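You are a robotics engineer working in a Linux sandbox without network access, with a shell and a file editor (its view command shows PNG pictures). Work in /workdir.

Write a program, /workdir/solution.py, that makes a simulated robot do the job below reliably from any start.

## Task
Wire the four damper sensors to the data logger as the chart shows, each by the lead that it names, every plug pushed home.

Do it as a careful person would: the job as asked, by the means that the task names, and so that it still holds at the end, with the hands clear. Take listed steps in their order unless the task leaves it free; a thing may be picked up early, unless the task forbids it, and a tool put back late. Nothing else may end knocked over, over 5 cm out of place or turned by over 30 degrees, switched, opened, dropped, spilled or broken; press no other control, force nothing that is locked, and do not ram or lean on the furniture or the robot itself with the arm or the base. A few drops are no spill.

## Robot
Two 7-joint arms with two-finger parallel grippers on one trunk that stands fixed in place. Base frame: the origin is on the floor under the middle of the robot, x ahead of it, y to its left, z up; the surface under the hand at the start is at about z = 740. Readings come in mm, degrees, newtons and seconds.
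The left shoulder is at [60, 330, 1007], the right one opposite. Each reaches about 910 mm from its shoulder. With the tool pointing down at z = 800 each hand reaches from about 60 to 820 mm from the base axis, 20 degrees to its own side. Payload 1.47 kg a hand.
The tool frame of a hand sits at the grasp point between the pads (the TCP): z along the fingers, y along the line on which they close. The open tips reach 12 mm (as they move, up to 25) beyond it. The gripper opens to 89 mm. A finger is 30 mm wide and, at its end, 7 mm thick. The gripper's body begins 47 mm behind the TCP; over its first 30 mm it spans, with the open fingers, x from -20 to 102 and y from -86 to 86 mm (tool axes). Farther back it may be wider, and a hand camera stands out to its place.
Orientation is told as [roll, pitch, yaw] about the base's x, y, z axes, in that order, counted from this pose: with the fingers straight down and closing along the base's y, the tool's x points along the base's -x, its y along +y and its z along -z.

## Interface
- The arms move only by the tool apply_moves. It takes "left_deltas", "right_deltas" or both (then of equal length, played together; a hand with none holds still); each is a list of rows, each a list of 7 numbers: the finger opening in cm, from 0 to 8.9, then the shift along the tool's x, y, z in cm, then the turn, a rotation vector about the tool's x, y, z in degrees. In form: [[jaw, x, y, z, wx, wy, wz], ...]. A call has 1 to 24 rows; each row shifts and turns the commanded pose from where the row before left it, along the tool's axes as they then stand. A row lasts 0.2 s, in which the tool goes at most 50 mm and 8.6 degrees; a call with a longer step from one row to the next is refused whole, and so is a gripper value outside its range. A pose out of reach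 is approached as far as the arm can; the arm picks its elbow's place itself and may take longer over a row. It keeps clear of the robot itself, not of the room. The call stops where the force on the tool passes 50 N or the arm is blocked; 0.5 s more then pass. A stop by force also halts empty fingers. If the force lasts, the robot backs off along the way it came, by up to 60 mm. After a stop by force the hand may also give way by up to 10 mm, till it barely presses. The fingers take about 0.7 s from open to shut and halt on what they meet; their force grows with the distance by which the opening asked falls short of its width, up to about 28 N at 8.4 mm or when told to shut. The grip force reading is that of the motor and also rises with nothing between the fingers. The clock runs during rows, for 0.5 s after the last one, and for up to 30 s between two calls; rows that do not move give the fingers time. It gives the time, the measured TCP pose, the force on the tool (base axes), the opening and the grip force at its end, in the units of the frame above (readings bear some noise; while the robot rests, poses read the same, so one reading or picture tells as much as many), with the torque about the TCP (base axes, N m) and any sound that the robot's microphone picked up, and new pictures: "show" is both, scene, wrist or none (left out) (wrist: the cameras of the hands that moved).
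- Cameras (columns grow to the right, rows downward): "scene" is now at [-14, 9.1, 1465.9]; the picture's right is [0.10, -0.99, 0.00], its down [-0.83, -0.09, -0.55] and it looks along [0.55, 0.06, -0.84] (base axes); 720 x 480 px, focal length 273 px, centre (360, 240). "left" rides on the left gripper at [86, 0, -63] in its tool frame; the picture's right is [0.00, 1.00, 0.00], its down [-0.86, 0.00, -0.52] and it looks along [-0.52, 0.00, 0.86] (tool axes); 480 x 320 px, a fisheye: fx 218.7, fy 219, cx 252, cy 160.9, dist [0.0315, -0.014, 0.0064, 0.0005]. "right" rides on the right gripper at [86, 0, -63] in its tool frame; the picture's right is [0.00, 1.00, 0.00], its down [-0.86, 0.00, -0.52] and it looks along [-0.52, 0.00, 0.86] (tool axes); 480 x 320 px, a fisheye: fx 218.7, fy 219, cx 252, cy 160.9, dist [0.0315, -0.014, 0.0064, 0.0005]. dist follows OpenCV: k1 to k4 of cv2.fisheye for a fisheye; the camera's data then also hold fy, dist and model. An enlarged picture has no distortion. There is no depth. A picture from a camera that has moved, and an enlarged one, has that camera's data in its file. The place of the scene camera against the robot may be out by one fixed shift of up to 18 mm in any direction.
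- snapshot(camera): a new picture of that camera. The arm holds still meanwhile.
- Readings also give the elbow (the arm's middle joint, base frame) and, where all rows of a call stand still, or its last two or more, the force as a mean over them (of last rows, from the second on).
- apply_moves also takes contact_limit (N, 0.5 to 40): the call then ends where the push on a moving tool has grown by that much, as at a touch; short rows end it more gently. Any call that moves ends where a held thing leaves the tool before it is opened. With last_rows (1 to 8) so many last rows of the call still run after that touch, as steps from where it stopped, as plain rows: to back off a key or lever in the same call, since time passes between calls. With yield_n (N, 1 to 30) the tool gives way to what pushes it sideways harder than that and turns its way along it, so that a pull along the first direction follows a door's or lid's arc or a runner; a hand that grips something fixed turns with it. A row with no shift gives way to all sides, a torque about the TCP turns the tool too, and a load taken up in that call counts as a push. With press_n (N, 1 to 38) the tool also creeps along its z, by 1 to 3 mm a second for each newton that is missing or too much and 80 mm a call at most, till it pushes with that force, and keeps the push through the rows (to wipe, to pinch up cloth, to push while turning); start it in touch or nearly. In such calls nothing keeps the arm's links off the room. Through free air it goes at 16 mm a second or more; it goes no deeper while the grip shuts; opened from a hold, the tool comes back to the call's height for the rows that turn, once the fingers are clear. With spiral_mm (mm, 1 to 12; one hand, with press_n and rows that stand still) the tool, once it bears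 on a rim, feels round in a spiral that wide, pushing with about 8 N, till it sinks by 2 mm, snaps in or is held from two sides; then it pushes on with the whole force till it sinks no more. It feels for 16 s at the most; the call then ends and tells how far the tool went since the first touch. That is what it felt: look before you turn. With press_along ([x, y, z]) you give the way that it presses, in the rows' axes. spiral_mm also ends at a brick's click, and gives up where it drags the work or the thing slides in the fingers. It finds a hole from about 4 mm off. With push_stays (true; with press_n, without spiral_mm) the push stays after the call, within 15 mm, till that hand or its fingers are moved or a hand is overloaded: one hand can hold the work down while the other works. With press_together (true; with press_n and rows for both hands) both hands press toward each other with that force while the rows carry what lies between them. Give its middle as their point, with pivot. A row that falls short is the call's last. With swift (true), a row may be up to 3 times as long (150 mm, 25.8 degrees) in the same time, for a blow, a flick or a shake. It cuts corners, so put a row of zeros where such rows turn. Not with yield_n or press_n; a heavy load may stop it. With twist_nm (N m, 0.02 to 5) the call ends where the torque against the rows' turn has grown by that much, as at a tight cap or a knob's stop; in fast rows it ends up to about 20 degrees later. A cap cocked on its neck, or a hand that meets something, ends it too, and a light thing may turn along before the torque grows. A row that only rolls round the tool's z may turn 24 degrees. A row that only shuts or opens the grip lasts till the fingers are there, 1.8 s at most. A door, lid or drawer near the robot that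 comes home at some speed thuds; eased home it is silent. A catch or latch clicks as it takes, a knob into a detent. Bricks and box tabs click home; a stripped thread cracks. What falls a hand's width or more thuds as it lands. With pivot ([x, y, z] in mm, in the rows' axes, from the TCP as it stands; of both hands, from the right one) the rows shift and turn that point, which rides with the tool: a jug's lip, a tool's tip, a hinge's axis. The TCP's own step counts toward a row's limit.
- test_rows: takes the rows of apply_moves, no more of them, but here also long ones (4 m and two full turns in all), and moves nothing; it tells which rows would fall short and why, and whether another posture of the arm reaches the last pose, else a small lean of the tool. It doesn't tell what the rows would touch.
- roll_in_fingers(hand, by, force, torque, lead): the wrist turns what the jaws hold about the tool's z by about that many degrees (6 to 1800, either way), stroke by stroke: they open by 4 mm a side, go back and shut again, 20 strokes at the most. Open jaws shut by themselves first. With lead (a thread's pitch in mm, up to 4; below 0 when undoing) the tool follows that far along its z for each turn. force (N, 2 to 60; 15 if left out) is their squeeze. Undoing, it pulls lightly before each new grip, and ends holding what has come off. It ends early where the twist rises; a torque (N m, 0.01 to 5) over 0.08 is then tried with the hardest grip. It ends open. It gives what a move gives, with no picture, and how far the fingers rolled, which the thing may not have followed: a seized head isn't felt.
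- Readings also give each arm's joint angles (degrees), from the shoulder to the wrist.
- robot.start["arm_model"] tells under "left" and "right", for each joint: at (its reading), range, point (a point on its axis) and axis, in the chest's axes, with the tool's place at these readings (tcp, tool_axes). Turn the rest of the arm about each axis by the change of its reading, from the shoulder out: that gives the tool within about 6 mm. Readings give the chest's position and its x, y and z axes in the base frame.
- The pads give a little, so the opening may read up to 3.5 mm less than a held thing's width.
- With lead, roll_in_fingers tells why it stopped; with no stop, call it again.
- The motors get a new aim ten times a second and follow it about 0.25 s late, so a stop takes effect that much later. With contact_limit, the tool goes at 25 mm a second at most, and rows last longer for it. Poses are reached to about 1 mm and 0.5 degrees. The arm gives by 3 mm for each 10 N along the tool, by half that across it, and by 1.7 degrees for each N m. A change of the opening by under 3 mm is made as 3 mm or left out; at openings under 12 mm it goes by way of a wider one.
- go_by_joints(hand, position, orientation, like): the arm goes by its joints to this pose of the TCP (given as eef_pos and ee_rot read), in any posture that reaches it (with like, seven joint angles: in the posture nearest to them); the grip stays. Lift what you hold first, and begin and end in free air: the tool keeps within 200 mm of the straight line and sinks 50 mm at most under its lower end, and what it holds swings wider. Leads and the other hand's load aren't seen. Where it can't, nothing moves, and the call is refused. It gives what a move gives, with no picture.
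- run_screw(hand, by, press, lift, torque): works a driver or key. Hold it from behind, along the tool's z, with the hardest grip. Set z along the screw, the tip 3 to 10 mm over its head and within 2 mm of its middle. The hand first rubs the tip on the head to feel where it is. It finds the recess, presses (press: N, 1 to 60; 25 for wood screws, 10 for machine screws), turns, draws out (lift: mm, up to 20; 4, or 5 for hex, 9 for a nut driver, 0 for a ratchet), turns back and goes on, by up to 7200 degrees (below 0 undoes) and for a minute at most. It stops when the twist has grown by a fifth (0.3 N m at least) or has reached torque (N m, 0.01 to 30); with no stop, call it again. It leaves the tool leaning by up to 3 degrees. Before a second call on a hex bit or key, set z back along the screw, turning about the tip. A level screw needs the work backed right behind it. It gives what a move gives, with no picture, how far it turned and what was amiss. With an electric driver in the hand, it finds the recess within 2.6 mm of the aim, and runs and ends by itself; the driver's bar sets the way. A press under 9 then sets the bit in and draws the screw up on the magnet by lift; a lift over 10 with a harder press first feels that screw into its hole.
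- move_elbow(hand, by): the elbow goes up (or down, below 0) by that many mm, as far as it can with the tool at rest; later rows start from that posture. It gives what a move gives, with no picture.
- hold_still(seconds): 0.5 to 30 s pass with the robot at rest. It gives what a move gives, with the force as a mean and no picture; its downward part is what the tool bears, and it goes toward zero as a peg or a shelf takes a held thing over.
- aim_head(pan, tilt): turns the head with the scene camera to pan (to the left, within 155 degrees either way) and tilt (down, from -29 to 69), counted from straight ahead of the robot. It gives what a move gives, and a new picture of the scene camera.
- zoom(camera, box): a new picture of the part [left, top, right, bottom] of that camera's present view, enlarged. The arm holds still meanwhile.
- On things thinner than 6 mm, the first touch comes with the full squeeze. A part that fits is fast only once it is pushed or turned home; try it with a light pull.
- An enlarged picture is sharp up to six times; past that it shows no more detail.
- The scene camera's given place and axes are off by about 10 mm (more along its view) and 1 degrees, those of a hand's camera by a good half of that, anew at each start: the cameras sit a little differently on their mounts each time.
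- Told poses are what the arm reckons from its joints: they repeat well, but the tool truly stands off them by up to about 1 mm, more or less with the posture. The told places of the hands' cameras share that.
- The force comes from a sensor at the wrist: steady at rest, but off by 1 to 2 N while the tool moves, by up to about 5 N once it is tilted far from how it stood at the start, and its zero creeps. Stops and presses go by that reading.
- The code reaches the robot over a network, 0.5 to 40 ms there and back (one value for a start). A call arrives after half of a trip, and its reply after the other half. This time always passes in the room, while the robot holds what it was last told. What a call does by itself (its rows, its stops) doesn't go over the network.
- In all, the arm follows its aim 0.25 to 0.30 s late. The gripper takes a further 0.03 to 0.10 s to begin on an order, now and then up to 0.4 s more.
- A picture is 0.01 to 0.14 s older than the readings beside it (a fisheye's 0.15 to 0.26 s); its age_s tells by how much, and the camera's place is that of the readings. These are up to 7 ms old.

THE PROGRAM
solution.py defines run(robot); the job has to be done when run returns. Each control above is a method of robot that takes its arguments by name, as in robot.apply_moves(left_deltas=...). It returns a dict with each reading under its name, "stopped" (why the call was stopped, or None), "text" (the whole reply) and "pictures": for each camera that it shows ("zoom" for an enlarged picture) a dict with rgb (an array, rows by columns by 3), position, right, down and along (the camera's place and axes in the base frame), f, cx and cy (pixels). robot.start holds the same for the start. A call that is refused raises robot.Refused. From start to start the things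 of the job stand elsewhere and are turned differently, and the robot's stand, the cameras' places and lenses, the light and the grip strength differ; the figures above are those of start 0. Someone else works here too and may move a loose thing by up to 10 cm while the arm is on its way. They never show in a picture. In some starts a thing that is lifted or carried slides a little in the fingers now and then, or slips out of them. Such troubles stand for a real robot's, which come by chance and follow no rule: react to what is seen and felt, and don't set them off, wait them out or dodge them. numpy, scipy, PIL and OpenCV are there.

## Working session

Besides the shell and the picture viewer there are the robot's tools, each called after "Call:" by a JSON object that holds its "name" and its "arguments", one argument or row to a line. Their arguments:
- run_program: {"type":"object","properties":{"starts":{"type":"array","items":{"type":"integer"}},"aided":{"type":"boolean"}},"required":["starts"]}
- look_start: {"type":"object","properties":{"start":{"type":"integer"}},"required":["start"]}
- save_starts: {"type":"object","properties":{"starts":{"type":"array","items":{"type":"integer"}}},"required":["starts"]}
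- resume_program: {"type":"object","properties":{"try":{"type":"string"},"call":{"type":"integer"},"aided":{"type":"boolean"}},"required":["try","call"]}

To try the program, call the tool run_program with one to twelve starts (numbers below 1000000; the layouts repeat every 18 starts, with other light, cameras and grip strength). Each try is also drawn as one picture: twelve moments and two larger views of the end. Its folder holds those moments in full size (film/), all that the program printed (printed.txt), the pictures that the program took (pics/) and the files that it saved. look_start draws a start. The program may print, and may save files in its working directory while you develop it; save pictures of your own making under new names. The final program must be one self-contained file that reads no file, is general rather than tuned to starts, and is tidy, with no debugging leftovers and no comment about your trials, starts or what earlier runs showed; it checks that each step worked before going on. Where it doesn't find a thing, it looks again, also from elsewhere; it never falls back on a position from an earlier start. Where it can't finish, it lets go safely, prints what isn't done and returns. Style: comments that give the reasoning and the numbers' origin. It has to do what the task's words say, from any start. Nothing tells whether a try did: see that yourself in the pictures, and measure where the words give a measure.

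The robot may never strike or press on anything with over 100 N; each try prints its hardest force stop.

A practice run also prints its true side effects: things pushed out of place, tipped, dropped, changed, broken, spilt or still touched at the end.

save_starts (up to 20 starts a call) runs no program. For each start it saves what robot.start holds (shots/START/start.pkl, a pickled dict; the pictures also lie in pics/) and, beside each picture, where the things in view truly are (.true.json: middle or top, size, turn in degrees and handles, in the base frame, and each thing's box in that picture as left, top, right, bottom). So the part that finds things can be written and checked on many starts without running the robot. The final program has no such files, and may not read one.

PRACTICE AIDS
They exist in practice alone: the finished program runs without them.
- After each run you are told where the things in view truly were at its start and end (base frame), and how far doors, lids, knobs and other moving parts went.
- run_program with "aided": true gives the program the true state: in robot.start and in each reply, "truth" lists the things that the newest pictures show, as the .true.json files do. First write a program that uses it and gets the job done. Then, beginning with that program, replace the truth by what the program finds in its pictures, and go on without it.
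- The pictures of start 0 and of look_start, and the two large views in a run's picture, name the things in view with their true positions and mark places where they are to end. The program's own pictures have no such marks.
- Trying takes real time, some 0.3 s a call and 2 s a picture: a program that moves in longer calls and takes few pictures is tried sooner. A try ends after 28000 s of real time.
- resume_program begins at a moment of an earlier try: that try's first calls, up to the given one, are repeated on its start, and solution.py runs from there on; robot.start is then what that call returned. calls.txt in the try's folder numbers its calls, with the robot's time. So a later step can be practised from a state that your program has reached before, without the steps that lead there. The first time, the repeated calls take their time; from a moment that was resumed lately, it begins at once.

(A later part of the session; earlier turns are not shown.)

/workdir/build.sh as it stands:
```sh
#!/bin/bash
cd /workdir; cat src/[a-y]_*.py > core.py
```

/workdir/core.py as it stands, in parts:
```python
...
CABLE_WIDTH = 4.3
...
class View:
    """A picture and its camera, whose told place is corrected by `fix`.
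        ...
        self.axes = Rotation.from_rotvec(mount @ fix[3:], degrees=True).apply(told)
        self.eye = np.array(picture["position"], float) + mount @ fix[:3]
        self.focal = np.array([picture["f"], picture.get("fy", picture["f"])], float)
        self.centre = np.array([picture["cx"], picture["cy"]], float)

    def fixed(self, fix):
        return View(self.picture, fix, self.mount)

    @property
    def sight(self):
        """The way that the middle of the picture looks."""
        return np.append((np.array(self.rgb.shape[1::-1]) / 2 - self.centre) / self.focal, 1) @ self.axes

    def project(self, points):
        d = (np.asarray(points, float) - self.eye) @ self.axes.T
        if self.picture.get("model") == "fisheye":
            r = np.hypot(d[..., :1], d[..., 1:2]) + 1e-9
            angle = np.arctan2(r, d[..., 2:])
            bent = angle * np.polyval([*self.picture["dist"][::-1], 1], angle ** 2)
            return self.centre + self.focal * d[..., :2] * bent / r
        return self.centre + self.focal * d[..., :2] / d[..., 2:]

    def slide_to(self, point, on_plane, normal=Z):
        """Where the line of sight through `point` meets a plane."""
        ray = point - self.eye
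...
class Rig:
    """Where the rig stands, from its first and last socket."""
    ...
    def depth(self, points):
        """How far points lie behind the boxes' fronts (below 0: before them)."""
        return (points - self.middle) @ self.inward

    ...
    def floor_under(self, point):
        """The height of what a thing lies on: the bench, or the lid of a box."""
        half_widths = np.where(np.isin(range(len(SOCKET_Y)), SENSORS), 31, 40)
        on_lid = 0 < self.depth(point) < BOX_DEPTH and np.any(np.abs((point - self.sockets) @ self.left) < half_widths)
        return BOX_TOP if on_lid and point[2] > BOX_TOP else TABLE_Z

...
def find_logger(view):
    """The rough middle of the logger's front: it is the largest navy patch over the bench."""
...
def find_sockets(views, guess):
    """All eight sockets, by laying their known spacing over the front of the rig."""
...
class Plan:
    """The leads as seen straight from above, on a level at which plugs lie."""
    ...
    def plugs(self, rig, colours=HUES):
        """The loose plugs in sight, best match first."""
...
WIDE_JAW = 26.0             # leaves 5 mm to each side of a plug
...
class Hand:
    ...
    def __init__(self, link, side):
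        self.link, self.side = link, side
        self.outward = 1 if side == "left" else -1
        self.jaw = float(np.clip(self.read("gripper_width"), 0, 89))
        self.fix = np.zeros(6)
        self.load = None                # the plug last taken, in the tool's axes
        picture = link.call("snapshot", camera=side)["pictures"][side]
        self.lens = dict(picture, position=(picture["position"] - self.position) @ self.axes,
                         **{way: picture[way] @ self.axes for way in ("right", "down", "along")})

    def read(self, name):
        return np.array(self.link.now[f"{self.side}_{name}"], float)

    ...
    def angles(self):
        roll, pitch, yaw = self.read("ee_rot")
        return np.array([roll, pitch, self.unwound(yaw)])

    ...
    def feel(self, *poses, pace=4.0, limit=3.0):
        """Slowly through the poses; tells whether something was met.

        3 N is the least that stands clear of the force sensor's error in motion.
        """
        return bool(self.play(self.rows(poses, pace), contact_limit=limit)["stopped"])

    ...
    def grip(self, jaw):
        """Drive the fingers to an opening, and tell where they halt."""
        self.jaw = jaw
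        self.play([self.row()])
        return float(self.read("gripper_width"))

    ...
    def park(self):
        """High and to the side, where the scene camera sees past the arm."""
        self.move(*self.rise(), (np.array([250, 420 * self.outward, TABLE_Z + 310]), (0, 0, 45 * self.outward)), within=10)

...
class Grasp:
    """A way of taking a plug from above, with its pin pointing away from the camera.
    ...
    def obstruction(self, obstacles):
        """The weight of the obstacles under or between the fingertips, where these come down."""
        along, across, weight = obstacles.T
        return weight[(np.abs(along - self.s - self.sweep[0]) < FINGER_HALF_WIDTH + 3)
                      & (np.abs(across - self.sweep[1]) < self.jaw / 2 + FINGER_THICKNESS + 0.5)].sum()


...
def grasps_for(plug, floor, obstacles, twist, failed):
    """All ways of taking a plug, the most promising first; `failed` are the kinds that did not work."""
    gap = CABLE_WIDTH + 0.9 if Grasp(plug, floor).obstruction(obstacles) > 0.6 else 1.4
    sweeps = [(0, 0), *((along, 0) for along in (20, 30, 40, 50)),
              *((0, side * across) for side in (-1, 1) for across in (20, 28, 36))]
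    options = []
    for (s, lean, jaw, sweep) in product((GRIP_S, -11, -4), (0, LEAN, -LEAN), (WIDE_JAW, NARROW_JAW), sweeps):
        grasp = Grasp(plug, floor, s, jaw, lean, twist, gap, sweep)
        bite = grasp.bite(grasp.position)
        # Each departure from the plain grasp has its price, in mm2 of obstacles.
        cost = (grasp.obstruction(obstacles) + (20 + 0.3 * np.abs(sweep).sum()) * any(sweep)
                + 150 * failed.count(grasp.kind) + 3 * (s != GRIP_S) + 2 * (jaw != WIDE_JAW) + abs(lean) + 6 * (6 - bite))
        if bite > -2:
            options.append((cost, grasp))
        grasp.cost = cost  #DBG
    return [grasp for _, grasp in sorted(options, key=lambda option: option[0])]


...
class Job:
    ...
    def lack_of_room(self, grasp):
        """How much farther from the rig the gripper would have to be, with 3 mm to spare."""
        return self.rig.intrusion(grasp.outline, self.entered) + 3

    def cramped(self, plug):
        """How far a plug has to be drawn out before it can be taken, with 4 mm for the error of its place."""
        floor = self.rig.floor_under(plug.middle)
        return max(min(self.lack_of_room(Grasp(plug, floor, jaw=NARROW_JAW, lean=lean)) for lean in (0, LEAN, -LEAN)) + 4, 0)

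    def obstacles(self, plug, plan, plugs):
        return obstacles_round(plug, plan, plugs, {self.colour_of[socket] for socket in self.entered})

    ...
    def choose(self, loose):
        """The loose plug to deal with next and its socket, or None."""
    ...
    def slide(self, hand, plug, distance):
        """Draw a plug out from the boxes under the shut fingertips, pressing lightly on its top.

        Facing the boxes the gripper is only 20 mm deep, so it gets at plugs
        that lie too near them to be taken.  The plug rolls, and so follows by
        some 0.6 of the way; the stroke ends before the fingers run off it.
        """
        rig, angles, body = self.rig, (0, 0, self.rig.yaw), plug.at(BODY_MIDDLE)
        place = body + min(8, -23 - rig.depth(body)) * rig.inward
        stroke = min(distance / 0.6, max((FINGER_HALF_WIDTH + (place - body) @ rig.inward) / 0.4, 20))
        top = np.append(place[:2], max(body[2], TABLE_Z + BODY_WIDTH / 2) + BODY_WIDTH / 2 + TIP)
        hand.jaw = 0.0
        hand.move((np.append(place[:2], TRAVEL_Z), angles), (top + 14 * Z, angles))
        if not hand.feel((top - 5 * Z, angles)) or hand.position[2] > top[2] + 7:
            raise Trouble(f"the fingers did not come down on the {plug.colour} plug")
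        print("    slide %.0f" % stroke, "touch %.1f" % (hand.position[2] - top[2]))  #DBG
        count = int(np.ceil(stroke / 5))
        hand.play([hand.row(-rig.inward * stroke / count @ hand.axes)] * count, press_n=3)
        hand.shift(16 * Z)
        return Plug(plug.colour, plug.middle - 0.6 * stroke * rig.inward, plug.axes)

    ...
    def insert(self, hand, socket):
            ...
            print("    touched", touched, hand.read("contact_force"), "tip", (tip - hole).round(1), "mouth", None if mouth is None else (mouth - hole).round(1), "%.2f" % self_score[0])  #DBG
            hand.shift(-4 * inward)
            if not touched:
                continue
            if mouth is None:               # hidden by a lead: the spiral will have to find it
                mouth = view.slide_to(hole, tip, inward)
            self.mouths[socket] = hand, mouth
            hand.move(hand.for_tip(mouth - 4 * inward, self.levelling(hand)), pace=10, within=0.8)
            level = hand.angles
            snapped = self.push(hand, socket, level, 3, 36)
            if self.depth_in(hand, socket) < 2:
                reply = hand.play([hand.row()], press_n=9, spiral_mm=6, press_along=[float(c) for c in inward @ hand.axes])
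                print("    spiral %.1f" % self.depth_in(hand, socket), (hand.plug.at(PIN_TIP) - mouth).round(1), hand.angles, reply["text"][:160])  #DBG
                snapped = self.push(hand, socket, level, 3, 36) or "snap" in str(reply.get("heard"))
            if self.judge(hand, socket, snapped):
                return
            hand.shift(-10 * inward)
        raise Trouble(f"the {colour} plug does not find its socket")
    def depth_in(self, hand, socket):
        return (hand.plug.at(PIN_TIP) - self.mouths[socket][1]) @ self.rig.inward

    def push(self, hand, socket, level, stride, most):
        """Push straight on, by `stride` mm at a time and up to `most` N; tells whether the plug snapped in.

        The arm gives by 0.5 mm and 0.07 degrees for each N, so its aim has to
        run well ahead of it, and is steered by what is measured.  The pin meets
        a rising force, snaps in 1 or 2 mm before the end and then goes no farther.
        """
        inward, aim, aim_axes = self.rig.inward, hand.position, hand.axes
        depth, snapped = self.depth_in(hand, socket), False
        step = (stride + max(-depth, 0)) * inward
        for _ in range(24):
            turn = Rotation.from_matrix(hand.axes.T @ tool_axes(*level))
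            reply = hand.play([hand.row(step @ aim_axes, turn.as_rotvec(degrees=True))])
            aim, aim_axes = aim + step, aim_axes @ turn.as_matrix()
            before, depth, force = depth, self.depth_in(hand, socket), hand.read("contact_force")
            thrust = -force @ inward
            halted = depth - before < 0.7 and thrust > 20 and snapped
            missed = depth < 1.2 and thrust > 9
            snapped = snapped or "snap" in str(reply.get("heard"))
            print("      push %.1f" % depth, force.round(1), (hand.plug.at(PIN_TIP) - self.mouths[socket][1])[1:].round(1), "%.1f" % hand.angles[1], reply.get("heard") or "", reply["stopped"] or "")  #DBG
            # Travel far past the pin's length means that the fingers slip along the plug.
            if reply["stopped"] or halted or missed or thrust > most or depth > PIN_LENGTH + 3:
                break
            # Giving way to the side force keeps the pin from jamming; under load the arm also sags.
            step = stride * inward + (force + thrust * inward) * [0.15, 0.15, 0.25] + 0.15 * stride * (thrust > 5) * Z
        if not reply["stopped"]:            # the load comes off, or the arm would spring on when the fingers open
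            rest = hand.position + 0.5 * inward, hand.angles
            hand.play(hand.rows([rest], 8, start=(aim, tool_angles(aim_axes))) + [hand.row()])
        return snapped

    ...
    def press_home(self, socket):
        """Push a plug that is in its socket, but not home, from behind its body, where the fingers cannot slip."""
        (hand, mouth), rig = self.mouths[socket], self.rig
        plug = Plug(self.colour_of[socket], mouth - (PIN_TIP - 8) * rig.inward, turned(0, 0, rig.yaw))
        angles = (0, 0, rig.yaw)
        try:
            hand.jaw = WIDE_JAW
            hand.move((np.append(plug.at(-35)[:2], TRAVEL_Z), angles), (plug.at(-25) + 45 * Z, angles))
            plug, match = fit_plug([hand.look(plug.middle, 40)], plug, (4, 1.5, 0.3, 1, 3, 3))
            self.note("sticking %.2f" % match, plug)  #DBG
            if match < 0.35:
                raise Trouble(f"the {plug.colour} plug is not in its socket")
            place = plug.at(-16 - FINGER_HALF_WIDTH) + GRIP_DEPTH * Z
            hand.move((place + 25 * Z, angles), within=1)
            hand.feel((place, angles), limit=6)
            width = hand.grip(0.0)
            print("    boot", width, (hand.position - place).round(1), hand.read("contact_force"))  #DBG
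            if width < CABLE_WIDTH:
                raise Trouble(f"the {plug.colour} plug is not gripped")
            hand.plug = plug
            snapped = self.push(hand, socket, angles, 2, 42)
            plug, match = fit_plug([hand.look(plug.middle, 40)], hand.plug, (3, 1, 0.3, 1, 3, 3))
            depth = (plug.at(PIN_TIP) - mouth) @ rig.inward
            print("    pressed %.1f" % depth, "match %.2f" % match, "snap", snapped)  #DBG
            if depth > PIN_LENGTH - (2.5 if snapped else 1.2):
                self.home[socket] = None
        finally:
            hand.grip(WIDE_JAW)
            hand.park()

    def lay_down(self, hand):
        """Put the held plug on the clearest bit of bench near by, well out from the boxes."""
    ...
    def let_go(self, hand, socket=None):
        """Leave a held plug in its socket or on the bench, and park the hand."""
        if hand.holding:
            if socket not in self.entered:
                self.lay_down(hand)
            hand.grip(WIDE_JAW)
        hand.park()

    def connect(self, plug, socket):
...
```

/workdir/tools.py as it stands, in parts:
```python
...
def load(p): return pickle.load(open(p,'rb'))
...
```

```bash
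cd /workdir && python3 - <<'E'
p='/workdir/src/d_hand.py'; s=open(p).read()
s=s.replace('''        self.load = None                # the plug last taken, in the tool's axes
''','''        self.load = None                # the plug last taken, in the tool's axes
        self.zero = np.zeros(3)         # of the force sensor, which creeps
''')
s=s.replace('''    @property
    def holding(self):''','''    @property
    def force(self):
        return self.read("contact_force") - self.zero

    def tare(self):
        self.zero = self.read("contact_force")

    @property
    def holding(self):''')
open(p,'w').write(s)
p='/workdir/src/f_job.py'; s=open(p).read()
s=s.replace('''            level = hand.angles
''','''            hand.tare()
            level = hand.angles
''')
s=s.replace('''self.depth_in(hand, socket), hand.read("contact_force")
            thrust''','''self.depth_in(hand, socket), hand.force
            thrust''')
s=s.replace('''            hand.feel((place, angles), limit=6)
''','''            hand.tare()
            hand.feel((place, angles), limit=6)
''')
s=s.replace('''        if hand.holding:
            if socket not in self.entered:
                self.lay_down(hand)
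            hand.grip(WIDE_JAW)
        hand.park()
''','''        if hand.jaw == 0:
            try:                            # after a slip the fingers may still hold the boot or the cable
                if hand.read("gripper_width") > 1 and socket not in self.entered:
                    self.lay_down(hand)
            finally:
                hand.grip(WIDE_JAW)
        hand.park()
''')
s=s.replace('''(top + 14 * Z, angles))
''','''(top + 42 * Z, angles))      # still over any plug in a socket
''')
open(p,'w').write(s)
E
./build.sh
cat > names.py <<'E'
import ast,builtins,sys
t=ast.parse(open(sys.argv[1]).read())
defined=set(dir(builtins)); attrs=set()
for n in ast.walk(t):
    if isinstance(n,(ast.FunctionDef,ast.ClassDef)): defined.add(n.name); attrs.add(n.name)
    if isinstance(n,ast.Name) and isinstance(n.ctx,ast.Store): defined.add(n.id)
    if isinstance(n,ast.arg): defined.add(n.arg)
    if isinstance(n,ast.alias): defined.add(n.asname or n.name)
    if isinstance(n,ast.ExceptHandler) and n.name: defined.add(n.name)
    if isinstance(n,ast.Attribute) and isinstance(n.ctx,ast.Store): attrs.add(n.attr)
used={n.id for n in ast.walk(t) if isinstance(n,ast.Name) and isinstance(n.ctx,ast.Load)}
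ua={n.attr for n in ast.walk(t) if isinstance(n,ast.Attribute) and isinstance(n.ctx,ast.Load)}
print('undefined',used-defined)
print('unknown attrs',{n.attr for n in ast.walk(t) if isinstance(n,ast.Attribute) and isinstance(n.value,ast.Name) and n.value.id in('self','hand','rig','plug','grasp','view','plan')}-attrs)
top=[n.name for n in ast.walk(t) if isinstance(n,(ast.FunctionDef,ast.ClassDef))]+[x.id for n in t.body if isinstance(n,ast.Assign) for x in ast.walk(n.targets[0]) if isinstance(x,ast.Name)]
print('unused',[n for n in top if n not in used|ua and not n.startswith('__')])
E
python3 names.py core.py
cat > t8.py <<'E'
from core import *
import core,pickle,time,io,contextlib
np.set_printoptions(precision=1,suppress=True,linewidth=170)
for s in range(18):
    pic,o,T=pickle.load(open(f'sv/{s}/002_over.pkl','rb')); v=View(pic)
    tiles=[View(pickle.load(open(f'sv/{s}/00{i}_rig.pkl','rb'))[0]) for i in (3,4,5)]
    S=find_sockets(tiles,find_logger(v)); rig=Rig(S[0],S[-1])
    j=Job.__new__(Job); j.rig=rig; j.entered=set(); j.failures=dict.fromkeys(range(8),0)
    j.colour_of={0:'yellow',3:'yellow',1:'blue',5:'blue',6:'green',2:'green',7:'red',4:'red'}
    j.plan=Plan([v],np.array([rig.middle[0]-120,0,747.5]),600,300,1.0)
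    with contextlib.redirect_stdout(io.StringIO()): P=j.plan.plugs(rig)
    t=time.time(); print(s,end=''); p,k=j.choose(P); t1=time.time()-t
    out=[]
    for p in P:
        t=time.time(); ob=j.obstacles(p,j.plan,P); G=[g for g in grasps_for(p,rig.floor_under(p.middle),ob,0,[]) if j.lack_of_room(g)<=0]
        if j.cramped(p): out.append('%s%.0f:slide%.0f'%(p.colour[0],-rig.depth(p.middle),j.cramped(p)))
        elif G[0].cost>1: g=G[0]; out.append('%s%.0f:s%d j%d l%d %s c%.0f'%(p.colour[0],-rig.depth(p.middle),g.s,g.jaw,g.angles[0],g.sweep,g.cost))
    print('         ',' | '.join(out),'%.2f %.2f'%(t1,time.time()-t))
E
python3 t8.py
```

```text
undefined set()
unknown attrs {'setter', 'LOOKS'}
unused ['run']
0      costs [('r', 4, 12), ('r', 7, 468), ('y', 0, 597), ('y', 3, 53), ('g', 2, 269), ('g', 6, -194), ('b', 1, 351), ('b', 5, 182)]
          y107:s-7 j19 l0 (0, 0) c41 | g27:slide27 | r65:s-11 j19 l0 (0, 0) c5 | b-22:s-7 j26 l0 (0, 0) c39 0.10 0.03
1      costs [('r', 4, 31), ('r', 7, 593), ('y', 0, 286), ('y', 3, 22), ('g', 2, 306), ('g', 6, 64), ('b', 1, 1129), ('b', 5, -195)]
          g32:slide23 | y92:s-7 j19 l0 (0, 0) c29 | b22:slide31 0.11 0.03
2      costs [('r', 4, 21), ('r', 7, 378), ('y', 0, 394), ('y', 3, -196), ('g', 2, -189), ('g', 6, 988), ('b', 1, 947), ('b', 5, 227)]
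          y18:slide34 | r82:s-7 j26 l0 (0, 0) c40 | g51:slide2 0.09 0.03
3      costs [('r', 4, 26), ('r', 7, 470), ('y', 0, 969), ('y', 3, 45), ('g', 2, -194), ('g', 6, -191), ('b', 1, 354), ('b', 5, 719)]
          g30:slide22 | g44:slide9 | y111:s-7 j19 l0 (0, 0) c24 0.10 0.03
4      costs [('r', 4, 17), ('r', 7, 870), ('y', 0, 783), ('y', 3, 304), ('g', 2, -194), ('g', 6, -190), ('b', 1, -194), ('b', 5, 15)]
          g26:slide25 | g48:slide10 | b26:slide28 | y24:slide22 | r95:s-7 j26 l0 (0, 0) c29 0.09 0.03
5      costs [('r', 4, -194), ('r', 7, 615), ('y', 0, 299), ('y', 3, 32), ('g', 2, 57), ('g', 6, 164), ('b', 1, 971), ('b', 5, 194)]
          g84:s-7 j19 l0 (0, 0) c27 | g64:s-7 j19 l12 (0, 0) c34 | r27:slide30 0.13 0.03
6      costs [('r', 4, 24), ('r', 7, 784), ('y', 0, -197), ('y', 3, -198), ('g', 2, -195), ('g', 6, -192), ('b', 1, 1314), ('b', 5, 39)]
          y10:slide44 | y8:slide44 | g24:slide29 | g39:slide15 | b138:s-7 j26 l0 (0, 0) c27 0.07 0.04
7      costs [('r', 4, 38), ('r', 7, 426), ('y', 0, 290), ('y', 3, -193), ('g', 2, 168), ('g', 6, 172), ('b', 1, 354), ('b', 5, 736)]
          y32:slide22 0.10 0.03
8      costs [('r', 4, 29), ('r', 7, 925), ('y', 0, 163), ('y', 3, 50), ('g', 2, -192), ('g', 6, 306), ('b', 1, 541), ('b', 5, 294)]
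          g31:slide22 | g36:slide17 0.09 0.03
9      costs [('r', 4, 29), ('r', 7, -192), ('y', 0, -190), ('y', 3, -196), ('g', 2, 315), ('g', 6, -197), ('b', 1, 507), ('b', 5, 391)]
          y49:slide6 | y20:slide34 | g15:slide39 | r40:slide14 0.09 0.03
10      costs [('r', 4, 36), ('r', 7, 477), ('y', 0, 436), ('y', 3, 31), ('g', 2, 161), ('g', 6, -194), ('b', 1, -192), ('b', 5, 258)]
          g60:s-7 j19 l-12 (0, 0) c44 | g27:slide26 | b39:slide6 | y116:s-7 j19 l0 (0, 0) c33 0.08 0.03
11      costs [('r', 4, 27), ('r', 7, -195), ('y', 0, 357), ('y', 3, 22), ('g', 2, -192), ('g', 6, 789), ('b', 1, 956), ('b', 5, 37)]
          g36:slide21 | y134:s-7 j19 l0 (0, 0) c25 | r23:slide30 0.08 0.03
12      costs [('r', 4, 45), ('r', 7, 897), ('y', 0, -193), ('y', 3, -196), ('g', 2, 20), ('g', 6, -193), ('b', 1, 285), ('b', 5, 224)]
          y32:slide25 | g32:slide21 | y16:slide37 0.18 0.03
13      costs [('r', 4, 15), ('r', 7, -192), ('y', 0, 463), ('y', 3, 16), ('g', 2, -191), ('g', 6, 129), ('b', 1, 725), ('b', 5, 663)]
          g41:slide13 | g67:s-7 j19 l0 (0, 0) c38 | r38:slide15 0.07 0.03
14      costs [('r', 4, 32), ('r', 7, 427), ('y', 0, 307), ('y', 3, -194), ('g', 2, -197), ('g', 6, 615), ('b', 1, 858), ('b', 5, 158)]
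          g13:slide40 | y35:slide17 | g62:s-7 j19 l12 (0, 0) c34 | r139:s-7 j26 l0 (0, 0) c29 | y28:slide25 0.11 0.03
15      costs [('r', 4, 26), ('r', 7, 915), ('y', 0, 162), ('y', 3, -194), ('g', 2, 310), ('g', 6, -195), ('b', 1, 934), ('b', 5, 778)]
          g21:slide33 | g53:slide0 | y65:s-7 j19 l-12 (0, 0) c34 | y28:slide21 | b92:s-7 j19 l0 (0, 0) c33 0.06 0.03
16      costs [('r', 4, 33), ('r', 7, 808), ('y', 0, 733), ('y', 3, -195), ('g', 2, 320), ('g', 6, -193), ('b', 1, 338), ('b', 5, 252)]
          b102:s-7 j19 l0 (0, 0) c38 | g32:slide22 | y25:slide23 0.08 0.03
17      costs [('r', 4, 30), ('r', 7, 634), ('y', 0, 945), ('y', 3, 23), ('g', 2, -194), ('g', 6, 242), ('b', 1, 986), ('b', 5, 190)]
          g25:slide28 0.16 0.04
```

```bash
cd /workdir && python3 - <<'E'
p='/workdir/src/e_grasp.py'; s=open(p).read()
s=s.replace('''    gap = CABLE_WIDTH + 0.9 if Grasp(plug, floor).obstruction(obstacles) > 0.6 else 1.4
''','')
s=s.replace('''        grasp = Grasp(plug, floor, s, jaw, lean, twist, gap, sweep)
''','''        grasp = Grasp(plug, floor, s, jaw, lean, twist, sweep=sweep)
        if any(sweep) or grasp.obstruction(obstacles) > 0.6:        # the tips then stay over cables on the bench
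            grasp = Grasp(plug, floor, s, jaw, lean, twist, CABLE_WIDTH + 0.9, sweep)
''')
open(p,'w').write(s)
E
./build.sh; python3 t8.py | grep -v costs | head -5; cp core.py solution.py
```

```text
          y107:s-7 j19 l0 (0, 0) c41 | g27:slide27 | r65:s-11 j19 l0 (0, 0) c5 | b-22:s-7 j19 l0 (0, 0) c17 0.10 0.04
          g32:slide23 | y92:s-7 j19 l0 (0, 0) c29 | b22:slide31 0.12 0.04
          y18:slide34 | r82:s-7 j26 l0 (0, 0) c40 | g51:slide2 0.09 0.04
          g30:slide22 | g44:slide9 | y111:s-7 j19 l0 (0, 0) c2 0.09 0.04
          g26:slide25 | g48:slide10 | b26:slide28 | y24:slide22 | r95:s-7 j26 l0 (0, 0) c29 0.09 0.05
```

Call:
{"name": "run_program", "arguments": {
  "starts": [17,8,4,0],
  "aided": true
}}

```text
start 17: the program ran to its end; ended at 341 s after 307 calls; force stops 1, the hardest at 50 N; side effects: none; picture: runs/014_start17/film.png
truly, at the start (base frame, mm): yellow lead middle [504.0, -93.0, 743.0]; yellow plug middle [511.0, 177.0, 747.0], turned -101.0 degrees; yellow plug middle [498.0, -362.0, 747.0], turned -85.0 degrees; blue lead middle [401.0, -36.0, 743.0]; blue plug middle [389.0, 234.0, 747.0], turned -84.0 degrees; blue plug middle [412.0, -305.0, 747.0], turned -94.0 degrees; green lead middle [561.0, -41.0, 743.0]; green plug middle [585.0, 228.0, 747.0], turned -105.0 degrees; green plug middle [537.0, -310.0, 747.0], turned -84.0 degrees; red lead middle [461.0, 26.0, 743.0]; red plug middle [459.0, 295.0, 747.0], turned -86.0 degrees; red plug middle [464.0, -244.0, 747.0], turned -90.0 degrees
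truly, at the end (base frame, mm): yellow lead middle [474.0, 120.0, 758.0]; yellow plug middle [593.0, 280.0, 785.0], turned -116.0 degrees; yellow plug middle [593.0, -19.0, 785.0], turned 154.0 degrees; blue lead middle [474.0, 21.0, 762.0]; blue plug middle [593.0, 180.0, 784.0], turned 29.0 degrees; blue plug middle [593.0, -143.0, 785.0], turned 127.0 degrees; green lead middle [477.0, -118.0, 758.0]; green plug middle [593.0, 43.0, 785.0], turned 79.0 degrees; green plug middle [593.0, -280.0, 785.0], turned 170.0 degrees; red lead middle [470.0, -228.0, 759.0]; red plug middle [593.0, -81.0, 785.0], turned -41.0 degrees; red plug middle [593.0, -380.0, 785.0], turned -115.0 degrees
act_force: [0.0, -2.2, -0.6]
left_mean force: [-7.39, -1.95, 1.31]
left
      push 4.6 [-6.5 -0.8 -1.7] [0.2 0.2] 1.2  
      push 4.6 [-14.4   1.6   2.3] [0.2 0.2] 0.6  
      push 5.2 [-19.2   2.    2.5] [0.2 0.2] 0.5  
      push 9.2 [-15.6   1.2  -0.1] [0.2 0.2] 0.5 snap 
      push 9.2 [-21.6   2.7   2.8] [0.2 0.2] 0.7  
      held 0.62 cov 0.00 [-8.8  0.2 20.2] (-3.5) blue [592.7 179.9 783.2] d 14 yaw 0 pitch -2.8 err [-0.3 -0.1 -0.8] tilt 91
    judged 9.9 snap True [-3.4 -0.8  2.4]
      in 3: 1.03 [0.7 1.1 0.2]
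      in 4: 1.04 [0.7 1.  0.2]
      in 5: 1.01 [0.4 0.7 0.2]
      in 7: 1.01 [ 0.1 -0.9  0.4]
      in 6: 0.99 [0.2 0.1 0. ]
      in 2: 1.04 [0.5 0.6 0.1]
      in 1: 0.88 [-0.4  0.  -0.1]
      seen [('y', 0.96)]
      loose yellow [536.  273.1 748.1] d 71 yaw 35 pitch -0.6 err [-1.  -0.9  1.1] tilt 90
  t 310.1 entered [1, 2, 3, 4, 5, 6, 7] home [1, 2, 3, 4, 5, 6, 7]
      costs [('y', 0, 14)]
  taking yellow 0
      seen [('y', 1.09)]
      seen [('y', 1.1)]
      stereo 1.06 yellow [535.1 273.6 747.9] d 72 yaw 37 pitch -1.9 err [-1.9 -0.4  0.9] tilt 90
    grasp s -7.0 jaw 26.0 sweep (0, 0) bite 6.0 in way 0 (plain 0) lack -20 [ 0. -0. 37.]
    gripped 14.8 bite 6.8 27.4
      held 0.87 cov 0.00 [-7.9  0.1 19. ] (-1.2) yellow [536.4 274.3 841. ] d 71 yaw 38 pitch -0.7 err [-0.6 -0.7 -1. ] tilt 90
    carried [ 0.6 -0.6 -0.2] 15.1
      held 0.96 cov 0.00 [-7.9  0.4 18.8] (-1.4) yellow [582.9 279.4 776.9] d 24 yaw 0 pitch -0.9 err [-0.1 -0.6 -1.1] tilt 90
    touched True [-0.5 -1.1 -0.5] tip [ 2.8 -0.8 -7.7] mouth [ 2.8 -0.2 -1.2] 0.91
      push 2.4 [-2.1 -0.6  1. ] [0.3 0.9] 0.2  
      push 4.0 [-5.5  0.2  2.6] [0.2 0.7] -0.1  
      push 5.1 [-8.7  0.2  3.1] [0.2 0.9] 0.2  
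      push 7.8 [-8.6  0.3  2. ] [0.4 0.7] 0.3  
      push 9.5 [-11.8   0.5   1.6] [0.3 0.9] 0.3 snap 
      push 9.5 [-17.6   0.6   3. ] [0.3 0.9] 0.3  
      push 9.5 [-23.1  -0.2   3.6] [0.3 0.8] 0.4  
      held 0.88 cov 0.00 [-8.2  0.2 19.1] (-1.5) yellow [592.6 280.1 784.2] d 15 yaw 0 pitch -0.7 err [-0.4  0.1 -0.8] tilt 90
    judged 9.7 snap True [-2.6 -1.9  0.8]
      in 3: 1.02 [ 1.   1.3 -0.1]
      in 4: 1.03 [0.6 0.9 0.1]
      in 5: 1.01 [ 0.2  1.  -0. ]
      in 7: 1.01 [ 0.2 -0.9  0.3]
      in 6: 0.98 [0.3 0.1 0. ]
      in 2: 1.04 [0.2 0.7 0.2]
      in 1: 0.88 [-0.6 -0.1  0. ]
      in 0: 0.97 [ 0.9 -1.  -0. ]
      seen []
  t 341.4 entered [0, 1, 2, 3, 4, 5, 6, 7] home [0, 1, 2, 3, 4, 5, 6, 7]
all four leads are plugged in and pushed home

start 8: the program ran to its end; ended at 398 s after 342 calls; force stops 0; side effects: none; picture: runs/014_start8/film.png
truly, at the start (base frame, mm): yellow lead middle [411.0, 92.0, 743.0]; yellow plug middle [426.0, 358.0, 747.0], turned -99.0 degrees; yellow plug middle [393.0, -175.0, 747.0], turned -91.0 degrees; blue lead middle [312.0, 95.0, 743.0]; blue plug middle [286.0, 364.0, 747.0], turned -81.0 degrees; blue plug middle [338.0, -173.0, 747.0], turned -91.0 degrees; green lead middle [476.0, -103.0, 743.0]; green plug middle [474.0, 167.0, 747.0], turned -99.0 degrees; green plug middle [479.0, -372.0, 747.0], turned -78.0 degrees; red lead middle [419.0, -78.0, 744.0]; red plug middle [364.0, 184.0, 747.0], turned -84.0 degrees; red plug middle [434.0, -344.0, 747.0], turned -81.0 degrees; wiring chart middle [764.0, -36.0, 923.0], turned -93.0 degrees
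truly, at the end (base frame, mm): yellow lead middle [370.0, 175.0, 759.0]; yellow plug middle [493.0, 330.0, 785.0], turned -33.0 degrees; yellow plug middle [493.0, 31.0, 785.0], turned -80.0 degrees; blue lead middle [375.0, 75.0, 760.0]; blue plug middle [493.0, 230.0, 785.0], turned 29.0 degrees; blue plug middle [493.0, -92.0, 785.0], turned 163.0 degrees; green lead middle [378.0, -72.0, 757.0]; green plug middle [493.0, 93.0, 785.0], turned -23.0 degrees; green plug middle [493.0, -230.0, 784.0], turned 151.0 degrees; red lead middle [373.0, -172.0, 759.0]; red plug middle [493.0, -31.0, 785.0], turned 16.0 degrees; red plug middle [493.0, -330.0, 785.0], turned 122.0 degrees
, 2, 4, 5, 6, 7]
      costs [('y', 3, 464)]
  taking yellow 3
      seen [('y', 1.06)]
      seen [('y', 1.06)]
      stereo 1.05 yellow [427.6 -76.  748.8] d 80 yaw -32 pitch 9.5 err [ 0.6  1.  -1.2] tilt 78
    grasp s -11 jaw 19.5 sweep (0, 20) bite -0.1 in way 0 (plain 70) lack -3 [  0.   9. -32.]
    met something [0.1 0.9 0.6] [ 0.  -0.6 10.5]
trying again: something lies in the way of the yellow plug
      in 4: 1.07 [-0.   0.5  0.2]
      in 2: 1.05 [0.1 0.3 0.2]
      in 1: 0.91 [0.3 0.  0.1]
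      in 0: 1.03 [ 0.5 -0.6  0.2]
      in 5: 1.02 [ 0.8 -0.3  0.2]
      in 6: 1.03 [-1.4  0.2  0.3]
      in 7: 1.04 [-0.2 -0.3  0.2]
      seen [('y', 0.9)]
      loose yellow [416.3 -94.2 747. ] d 91 yaw -44 pitch 0.5 err [ 0.3 -0.2 -3. ] tilt 80
  t 361.6 entered [0, 1, 2, 4, 5, 6, 7] home [0, 1, 2, 4, 5, 6, 7]
      costs [('y', 3, 674)]
  taking yellow 3
      seen [('y', 0.65)]
      seen [('y', 0.24)]
      stereo 0.64 yellow [415.6 -92.6 747. ] d 92 yaw -42 pitch 6.9 err [-0.4  1.4 -3. ] tilt 80
    grasp s -7.0 jaw 26.0 sweep (0, -20) bite 0.5 in way 2 (plain 164) lack -15 [  0.   7. -42.]
    gripped 15.1 bite 0.5 27.6
      held 1.09 cov 0.00 [-8.   0.2 23. ] (6.7) yellow [417.8 -95.7 837.1] d 90 yaw -41 pitch 8.1 err [ 0.8  0.3 -0.9] tilt 82
    carried [ 0.3  0.4 -0.3] 15.1
      held 1.06 cov 0.00 [-7.8  0.5 22.6] (-0.0) yellow [483.4  31.8 777.8] d 24 yaw 0 pitch 1.3 err [ 0.4  0.8 -1.2] tilt 88
    touched True [ 0.1  0.4 -0.5] tip [ 3.2  0.3 -7.8] mouth [ 3.2  0.2 -1.8] 0.83
      push 1.3 [-3.8  0.1  1.7] [-0.6 -0.3] 0.2  
      push 1.3 [-7.9  1.6  3.7] [-0.6 -0.3] 0.1  
      push 3.8 [-9.1  1.3  3.3] [-0.   0.4] 0.2  
      push 4.7 [-13.3   2.8   3.6] [-0.1  0.4] 0.4  
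      push 5.2 [-15.6   1.4   2.6] [-0.1  0.4] 0.1  
      push 5.7 [-18.6   1.5   1.6] [-0.1  0.4] 0.6  
      push 9.7 [-16.2   0.8  -0.8] [-0.1  0.4] 0.1 snap 
      push 9.7 [-23.3   2.5   1.4] [-0.1  0.4] 0.0  
      held 1.08 cov 0.00 [-7.4  0.5 22.1] (-2.1) yellow [492.7  31.9 784.7] d 15 yaw 0 pitch 0.2 err [-0.3  0.9 -0.3] tilt 90
    judged 9.3 snap True [-2.6  0.8  0.3]
      in 4: 1.06 [0.2 0.5 0.1]
      in 2: 1.05 [0.1 0.3 0.2]
      in 1: 0.90 [ 0.  -0.   0.1]
      in 0: 1.02 [ 0.5 -0.5  0.2]
      in 5: 1.02 [-0.3  0.5  0.3]
      in 6: 1.03 [-1.2  0.4  0.5]
      in 7: 1.03 [-0.1 -0.1  0.2]
      in 3: 1.06 [0.7 0.4 0.1]
      seen []
  t 398.0 entered [0, 1, 2, 3, 4, 5, 6, 7] home [0, 1, 2, 3, 4, 5, 6, 7]
all four leads are plugged in and pushed home

start 4: the program ran to its end; ended at 451 s after 384 calls; force stops 0; side effects: none; picture: runs/014_start4/film.png
truly, at the start (base frame, mm): yellow lead middle [533.0, -78.0, 744.0]; yellow plug middle [488.0, 186.0, 747.0], turned -54.0 degrees; yellow plug middle [583.0, -341.0, 747.0], turned -81.0 degrees; blue lead middle [543.0, -83.0, 743.0]; blue plug middle [582.0, 182.0, 748.0], turned -98.0 degrees; blue plug middle [527.0, -350.0, 747.0], turned -93.0 degrees; green lead middle [575.0, 94.0, 743.0]; green plug middle [583.0, 362.0, 747.0], turned -100.0 degrees; green plug middle [560.0, -174.0, 747.0], turned -103.0 degrees; red lead middle [525.0, 13.0, 743.0]; red plug middle [520.0, 277.0, 747.0], turned -80.0 degrees; red plug middle [511.0, -252.0, 747.0], turned -96.0 degrees
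truly, at the end (base frame, mm): yellow lead middle [476.0, 215.0, 757.0]; yellow plug middle [592.0, 380.0, 784.0], turned -9.0 degrees; yellow plug middle [593.0, 81.0, 785.0], turned -71.0 degrees; blue lead middle [508.0, 116.0, 768.0]; blue plug middle [593.0, 280.0, 785.0], turned -89.0 degrees; blue plug middle [593.0, -43.0, 785.0], turned 92.0 degrees; green lead middle [478.0, -16.0, 757.0]; green plug middle [593.0, 143.0, 785.0], turned -20.0 degrees; green plug middle [593.0, -180.0, 785.0], turned 150.0 degrees; red lead middle [498.0, -84.0, 765.0]; red plug middle [593.0, 19.0, 785.0], turned 1.0 degrees; red plug middle [593.0, -279.0, 785.0], turned -131.0 degrees
, 6, 7] home [0, 1, 2, 4, 5, 6, 7]
      costs [('y', 3, 426)]
  taking yellow 3
      seen [('y', 1.0)]
      seen [('y', 1.01)]
      stereo 0.97 yellow [454.  -63.2 749.8] d 158 yaw -77 pitch 2.6 err [1.  0.8 0.8] tilt 82
    grasp s -7.0 jaw 26.0 sweep (0, -36) bite 2.3 in way 0 (plain 257) lack -81 [  0.   0. -77.]
    gripped 0.0 bite 2.1 22.9
trying again: the yellow plug is not gripped cleanly
      in 5: 1.01 [0.5 0.2 0.4]
      in 4: 1.00 [ 0.6 -0.2  0.2]
      in 6: 0.97 [0.1 0.2 0. ]
      in 0: 0.97 [-0.4 -0.5  0.3]
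      in 7: 0.95 [0.2 0.6 0.1]
      in 2: 0.98 [ 0.3 -0.2  0.1]
      in 1: 0.89 [ 0.2 -0.   0. ]
      seen [('y', 0.99)]
      loose yellow [457.2 -67.4 747.8] d 155 yaw -87 pitch 0.5 err [ 3.2 -2.4 -1.2] tilt 81
  t 414.4 entered [0, 1, 2, 4, 5, 6, 7] home [0, 1, 2, 4, 5, 6, 7]
      costs [('y', 3, 731)]
  taking yellow 3
      seen [('y', 0.97)]
      seen [('y', 1.01)]
      stereo 0.98 yellow [455.4 -64.7 751.2] d 157 yaw -82 pitch 3.8 err [1.4 0.3 2.2] tilt 81
    grasp s -11 jaw 26.0 sweep (20, 0) bite 6.0 in way 116 (plain 245) lack -80 [  0.   0. -82.]
    gripped 15.2 bite 5.6 28.0
      held 0.97 cov 0.00 [-12.1   0.8  22.7] (6.4) yellow [456.5 -66.8 837.7] d 156 yaw -81 pitch 6.7 err [ 1.5 -0.8 -0.3] tilt 82
    carried [ 0.5 -1.7 -0.5] 15.2
      held 0.98 cov 0.00 [-11.5   0.1  22.4] (-0.4) yellow [583.5  79.7 777.8] d 28 yaw 0 pitch 0.2 err [ 0.5 -0.3 -0.2] tilt 88
    touched True [-0.3 -1.   0.5] tip [-0.9 -1.3 -7.3] mouth [-0.9 -0.4 -0.9] 1.05
      push 1.4 [-4.7 -1.3  3.1] [0.1 0.1] -6.7  
      push 2.7 [-9.4 -2.7  4.4] [0.1 0.1] -6.5  
      push 3.6 [-12.1  -3.8   3.2] [0.3 0.2] -6.7  
      push 4.3 [-15.1  -3.1   2.6] [0.3 0.3] -6.4  
      push 4.8 [-18.3  -4.    2.4] [0.3 0.3] -6.6  
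      push 5.6 [-22.3  -4.9   2.7] [0.1 0.2] -6.3  
      push 9.4 [-17.8  -1.8  -0.8] [ 0.4 -0. ] -6.8 snap 
      push 9.4 [-23.4  -3.6   0.2] [ 0.3 -0. ] -6.9  
      held 1.09 cov 0.00 [-11.   0.  22.] (-1.5) yellow [592.5  80.7 784.4] d 19 yaw 0 pitch -0.9 err [-0.5 -0.3 -0.6] tilt 90
    judged 9.0 snap True [-2.6 -1.6  0.8]
      in 5: 1.01 [0.7 0.2 0.1]
      in 4: 1.02 [0.3 0.1 0.2]
      in 6: 0.96 [-0.   0.3  0.2]
      in 0: 0.97 [-0.1 -0.1  0. ]
      in 7: 0.94 [ 0.3  0.7 -0. ]
      in 2: 0.98 [ 0.1 -0.2  0.3]
      in 1: 0.90 [ 0.  -0.2  0.2]
      in 3: 1.01 [ 0.3 -0.3  0.2]
      seen []
  t 450.6 entered [0, 1, 2, 3, 4, 5, 6, 7] home [0, 1, 2, 3, 4, 5, 6, 7]
all four leads are plugged in and pushed home

start 0: the program ran to its end; ended at 605 s after 487 calls; force stops 0; side effects: none; picture: runs/014_start0/film.png
truly, at the start (base frame, mm): yellow lead middle [405.0, 35.0, 744.0]; yellow plug middle [399.0, 301.0, 747.0], turned -97.0 degrees; yellow plug middle [417.0, -233.0, 747.0], turned -73.0 degrees; blue lead middle [406.0, -58.0, 761.0]; blue plug middle [531.0, 151.0, 839.0], turned 43.0 degrees; blue plug middle [356.0, -314.0, 747.0], turned -118.0 degrees; green lead middle [443.0, 131.0, 744.0]; green plug middle [403.0, 398.0, 747.0], turned -95.0 degrees; green plug middle [482.0, -135.0, 747.0], turned -66.0 degrees; red lead middle [387.0, 104.0, 743.0]; red plug middle [443.0, 366.0, 747.0], turned -97.0 degrees; red plug middle [336.0, -158.0, 747.0], turned -100.0 degrees; wiring chart middle [783.0, -9.0, 923.0], turned -84.0 degrees
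truly, at the end (base frame, mm): yellow lead middle [401.0, 179.0, 764.0]; yellow plug middle [492.0, 380.0, 785.0], turned -48.0 degrees; yellow plug middle [465.0, 16.0, 753.0], turned -52.0 degrees; blue lead middle [367.0, -2.0, 758.0]; blue plug middle [323.0, 80.0, 751.0], turned -81.0 degrees; blue plug middle [493.0, -43.0, 785.0], turned 96.0 degrees; green lead middle [382.0, -8.0, 756.0]; green plug middle [493.0, 143.0, 785.0], turned 37.0 degrees; green plug middle [493.0, -180.0, 785.0], turned 167.0 degrees; red lead middle [391.0, -92.0, 758.0]; red plug middle [493.0, 19.0, 785.0], turned 90.0 degrees; red plug middle [493.0, -279.0, 785.0], turned 89.0 degrees
ms to have been pulled
      in 3: -0.89 [13.  -3.5 -0.3]
      in 7: 1.01 [0.1 0.7 0.3]
      in 2: 1.05 [0.2 0.2 0.3]
      in 0: 1.02 [ 0.5 -0.5  0. ]
      in 6: 1.01 [0.3 0.1 0. ]
      in 5: 1.02 [ 0.6 -0.5  0.3]
      seen [('y', 0.76), ('y', 0.68), ('b', 0.7), ('b', 1.01)]
      loose blue [322.9  81.  747.5] d 185 yaw 9 pitch -0.7 err [-0.1  1.  -3.5] tilt 91
      loose yellow [466.3  16.1 747.2] d 41 yaw -81 pitch 3.9 err [ 2.3 -0.9 -4.8] tilt 69
  t 562.8 entered [0, 2, 4, 5, 6, 7] home [0, 2, 5, 6, 7]
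  pressing 4
      sticking 1.12 red [490.8  20.1 784. ] d 17 yaw -3 pitch -5.5 err [-1.2  0.1 -0. ] tilt 94
    boot 8.8 [-1.   0.4 -0.3] [-0.9 -0.4  0. ]
      push 8.4 [-4.1  1.   1. ] [-0.7  2.9] 0.3  
      push 8.4 [-6.8  1.7 -0.1] [-1.   2.8] 0.0  
      push 8.4 [-10.2   1.3   0.7] [-1.1  2.7] 0.1  
      push 9.0 [-13.4   1.8   1.2] [-1.2  2.5] 0.3  
      push 9.1 [-16.2   1.9   0.3] [-1.7  2.6] 0.3  
      push 9.1 [-18.4   0.4  -1.1] [-2.1  2.9] 0.1  
      push 9.2 [-22.5   1.3   0.9] [-2.8  2.9] 0.0  
      push 9.3 [-24.9   1.    0.6] [-3.   2.9] 0.5  
      push 9.3 [-28.3   1.2   0.6] [-3.3  3. ] 0.4  
      push 9.8 [-31.3   1.5   0.6] [-3.8  4.2] -0.1  
      push 9.9 [-34.7   1.5   1.9] [-3.7  4.5] 0.0  
      push 10.5 [-35.5   1.9   1.7] [-3.6  4.9] 0.2  
      push 12.2 [-35.7   2.    0.9] [-3.8  5.6] -0.1  
      push 12.2 [-39.5   3.3   1.9] [-3.8  5.3] 0.3  
      push 12.2 [-42.4   1.6   0.2] [-3.5  5.4] 0.5  
    pressed 9.6 match 0.48 snap False
      in 4: 1.05 [ 0.8 -0.   0.1]
      in 3: -0.88 [11.9 -2.2 -0.5]
      in 7: 1.01 [-0.   0.7 -0.1]
      in 2: 1.04 [ 0.3 -0.   0.2]
      in 0: 1.02 [ 0.7 -0.6 -0. ]
      in 6: 1.00 [0.3 0.2 0.1]
      in 5: 1.01 [ 0.5 -0.1  0.1]
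      seen [('y', 0.69), ('y', 0.68), ('b', 0.77), ('b', 1.02)]
      loose blue [323.2  80.5 747.4] d 185 yaw 7 pitch -1.8 err [ 0.2  0.5 -3.6] tilt 91
      loose yellow [466.9  14.3 747.1] d 41 yaw -87 pitch 1.3 err [ 1.9 -1.7 -5.9] tilt 64
  t 589.2 entered [0, 2, 4, 5, 6, 7] home [0, 2, 4, 5, 6, 7]
      costs []
      seen []
      seen [('y', 0.62), ('b', 1.0)]
      seen [('y', 0.79)]
      seen [('r', 0.11), ('y', 0.79), ('b', 1.02)]
      loose blue [321.1  80.6 747.4] d 187 yaw 8 pitch 0.7 err [-1.9  0.6 -3.6] tilt 91
      loose yellow [465.9  14.1 746.7] d 42 yaw -75 pitch 4.7 err [ 0.9 -1.9 -6.3] tilt 64
      costs []
not done: socket 2 from the left has no plug pushed home
not done: socket 4 from the left has no plug pushed home
```

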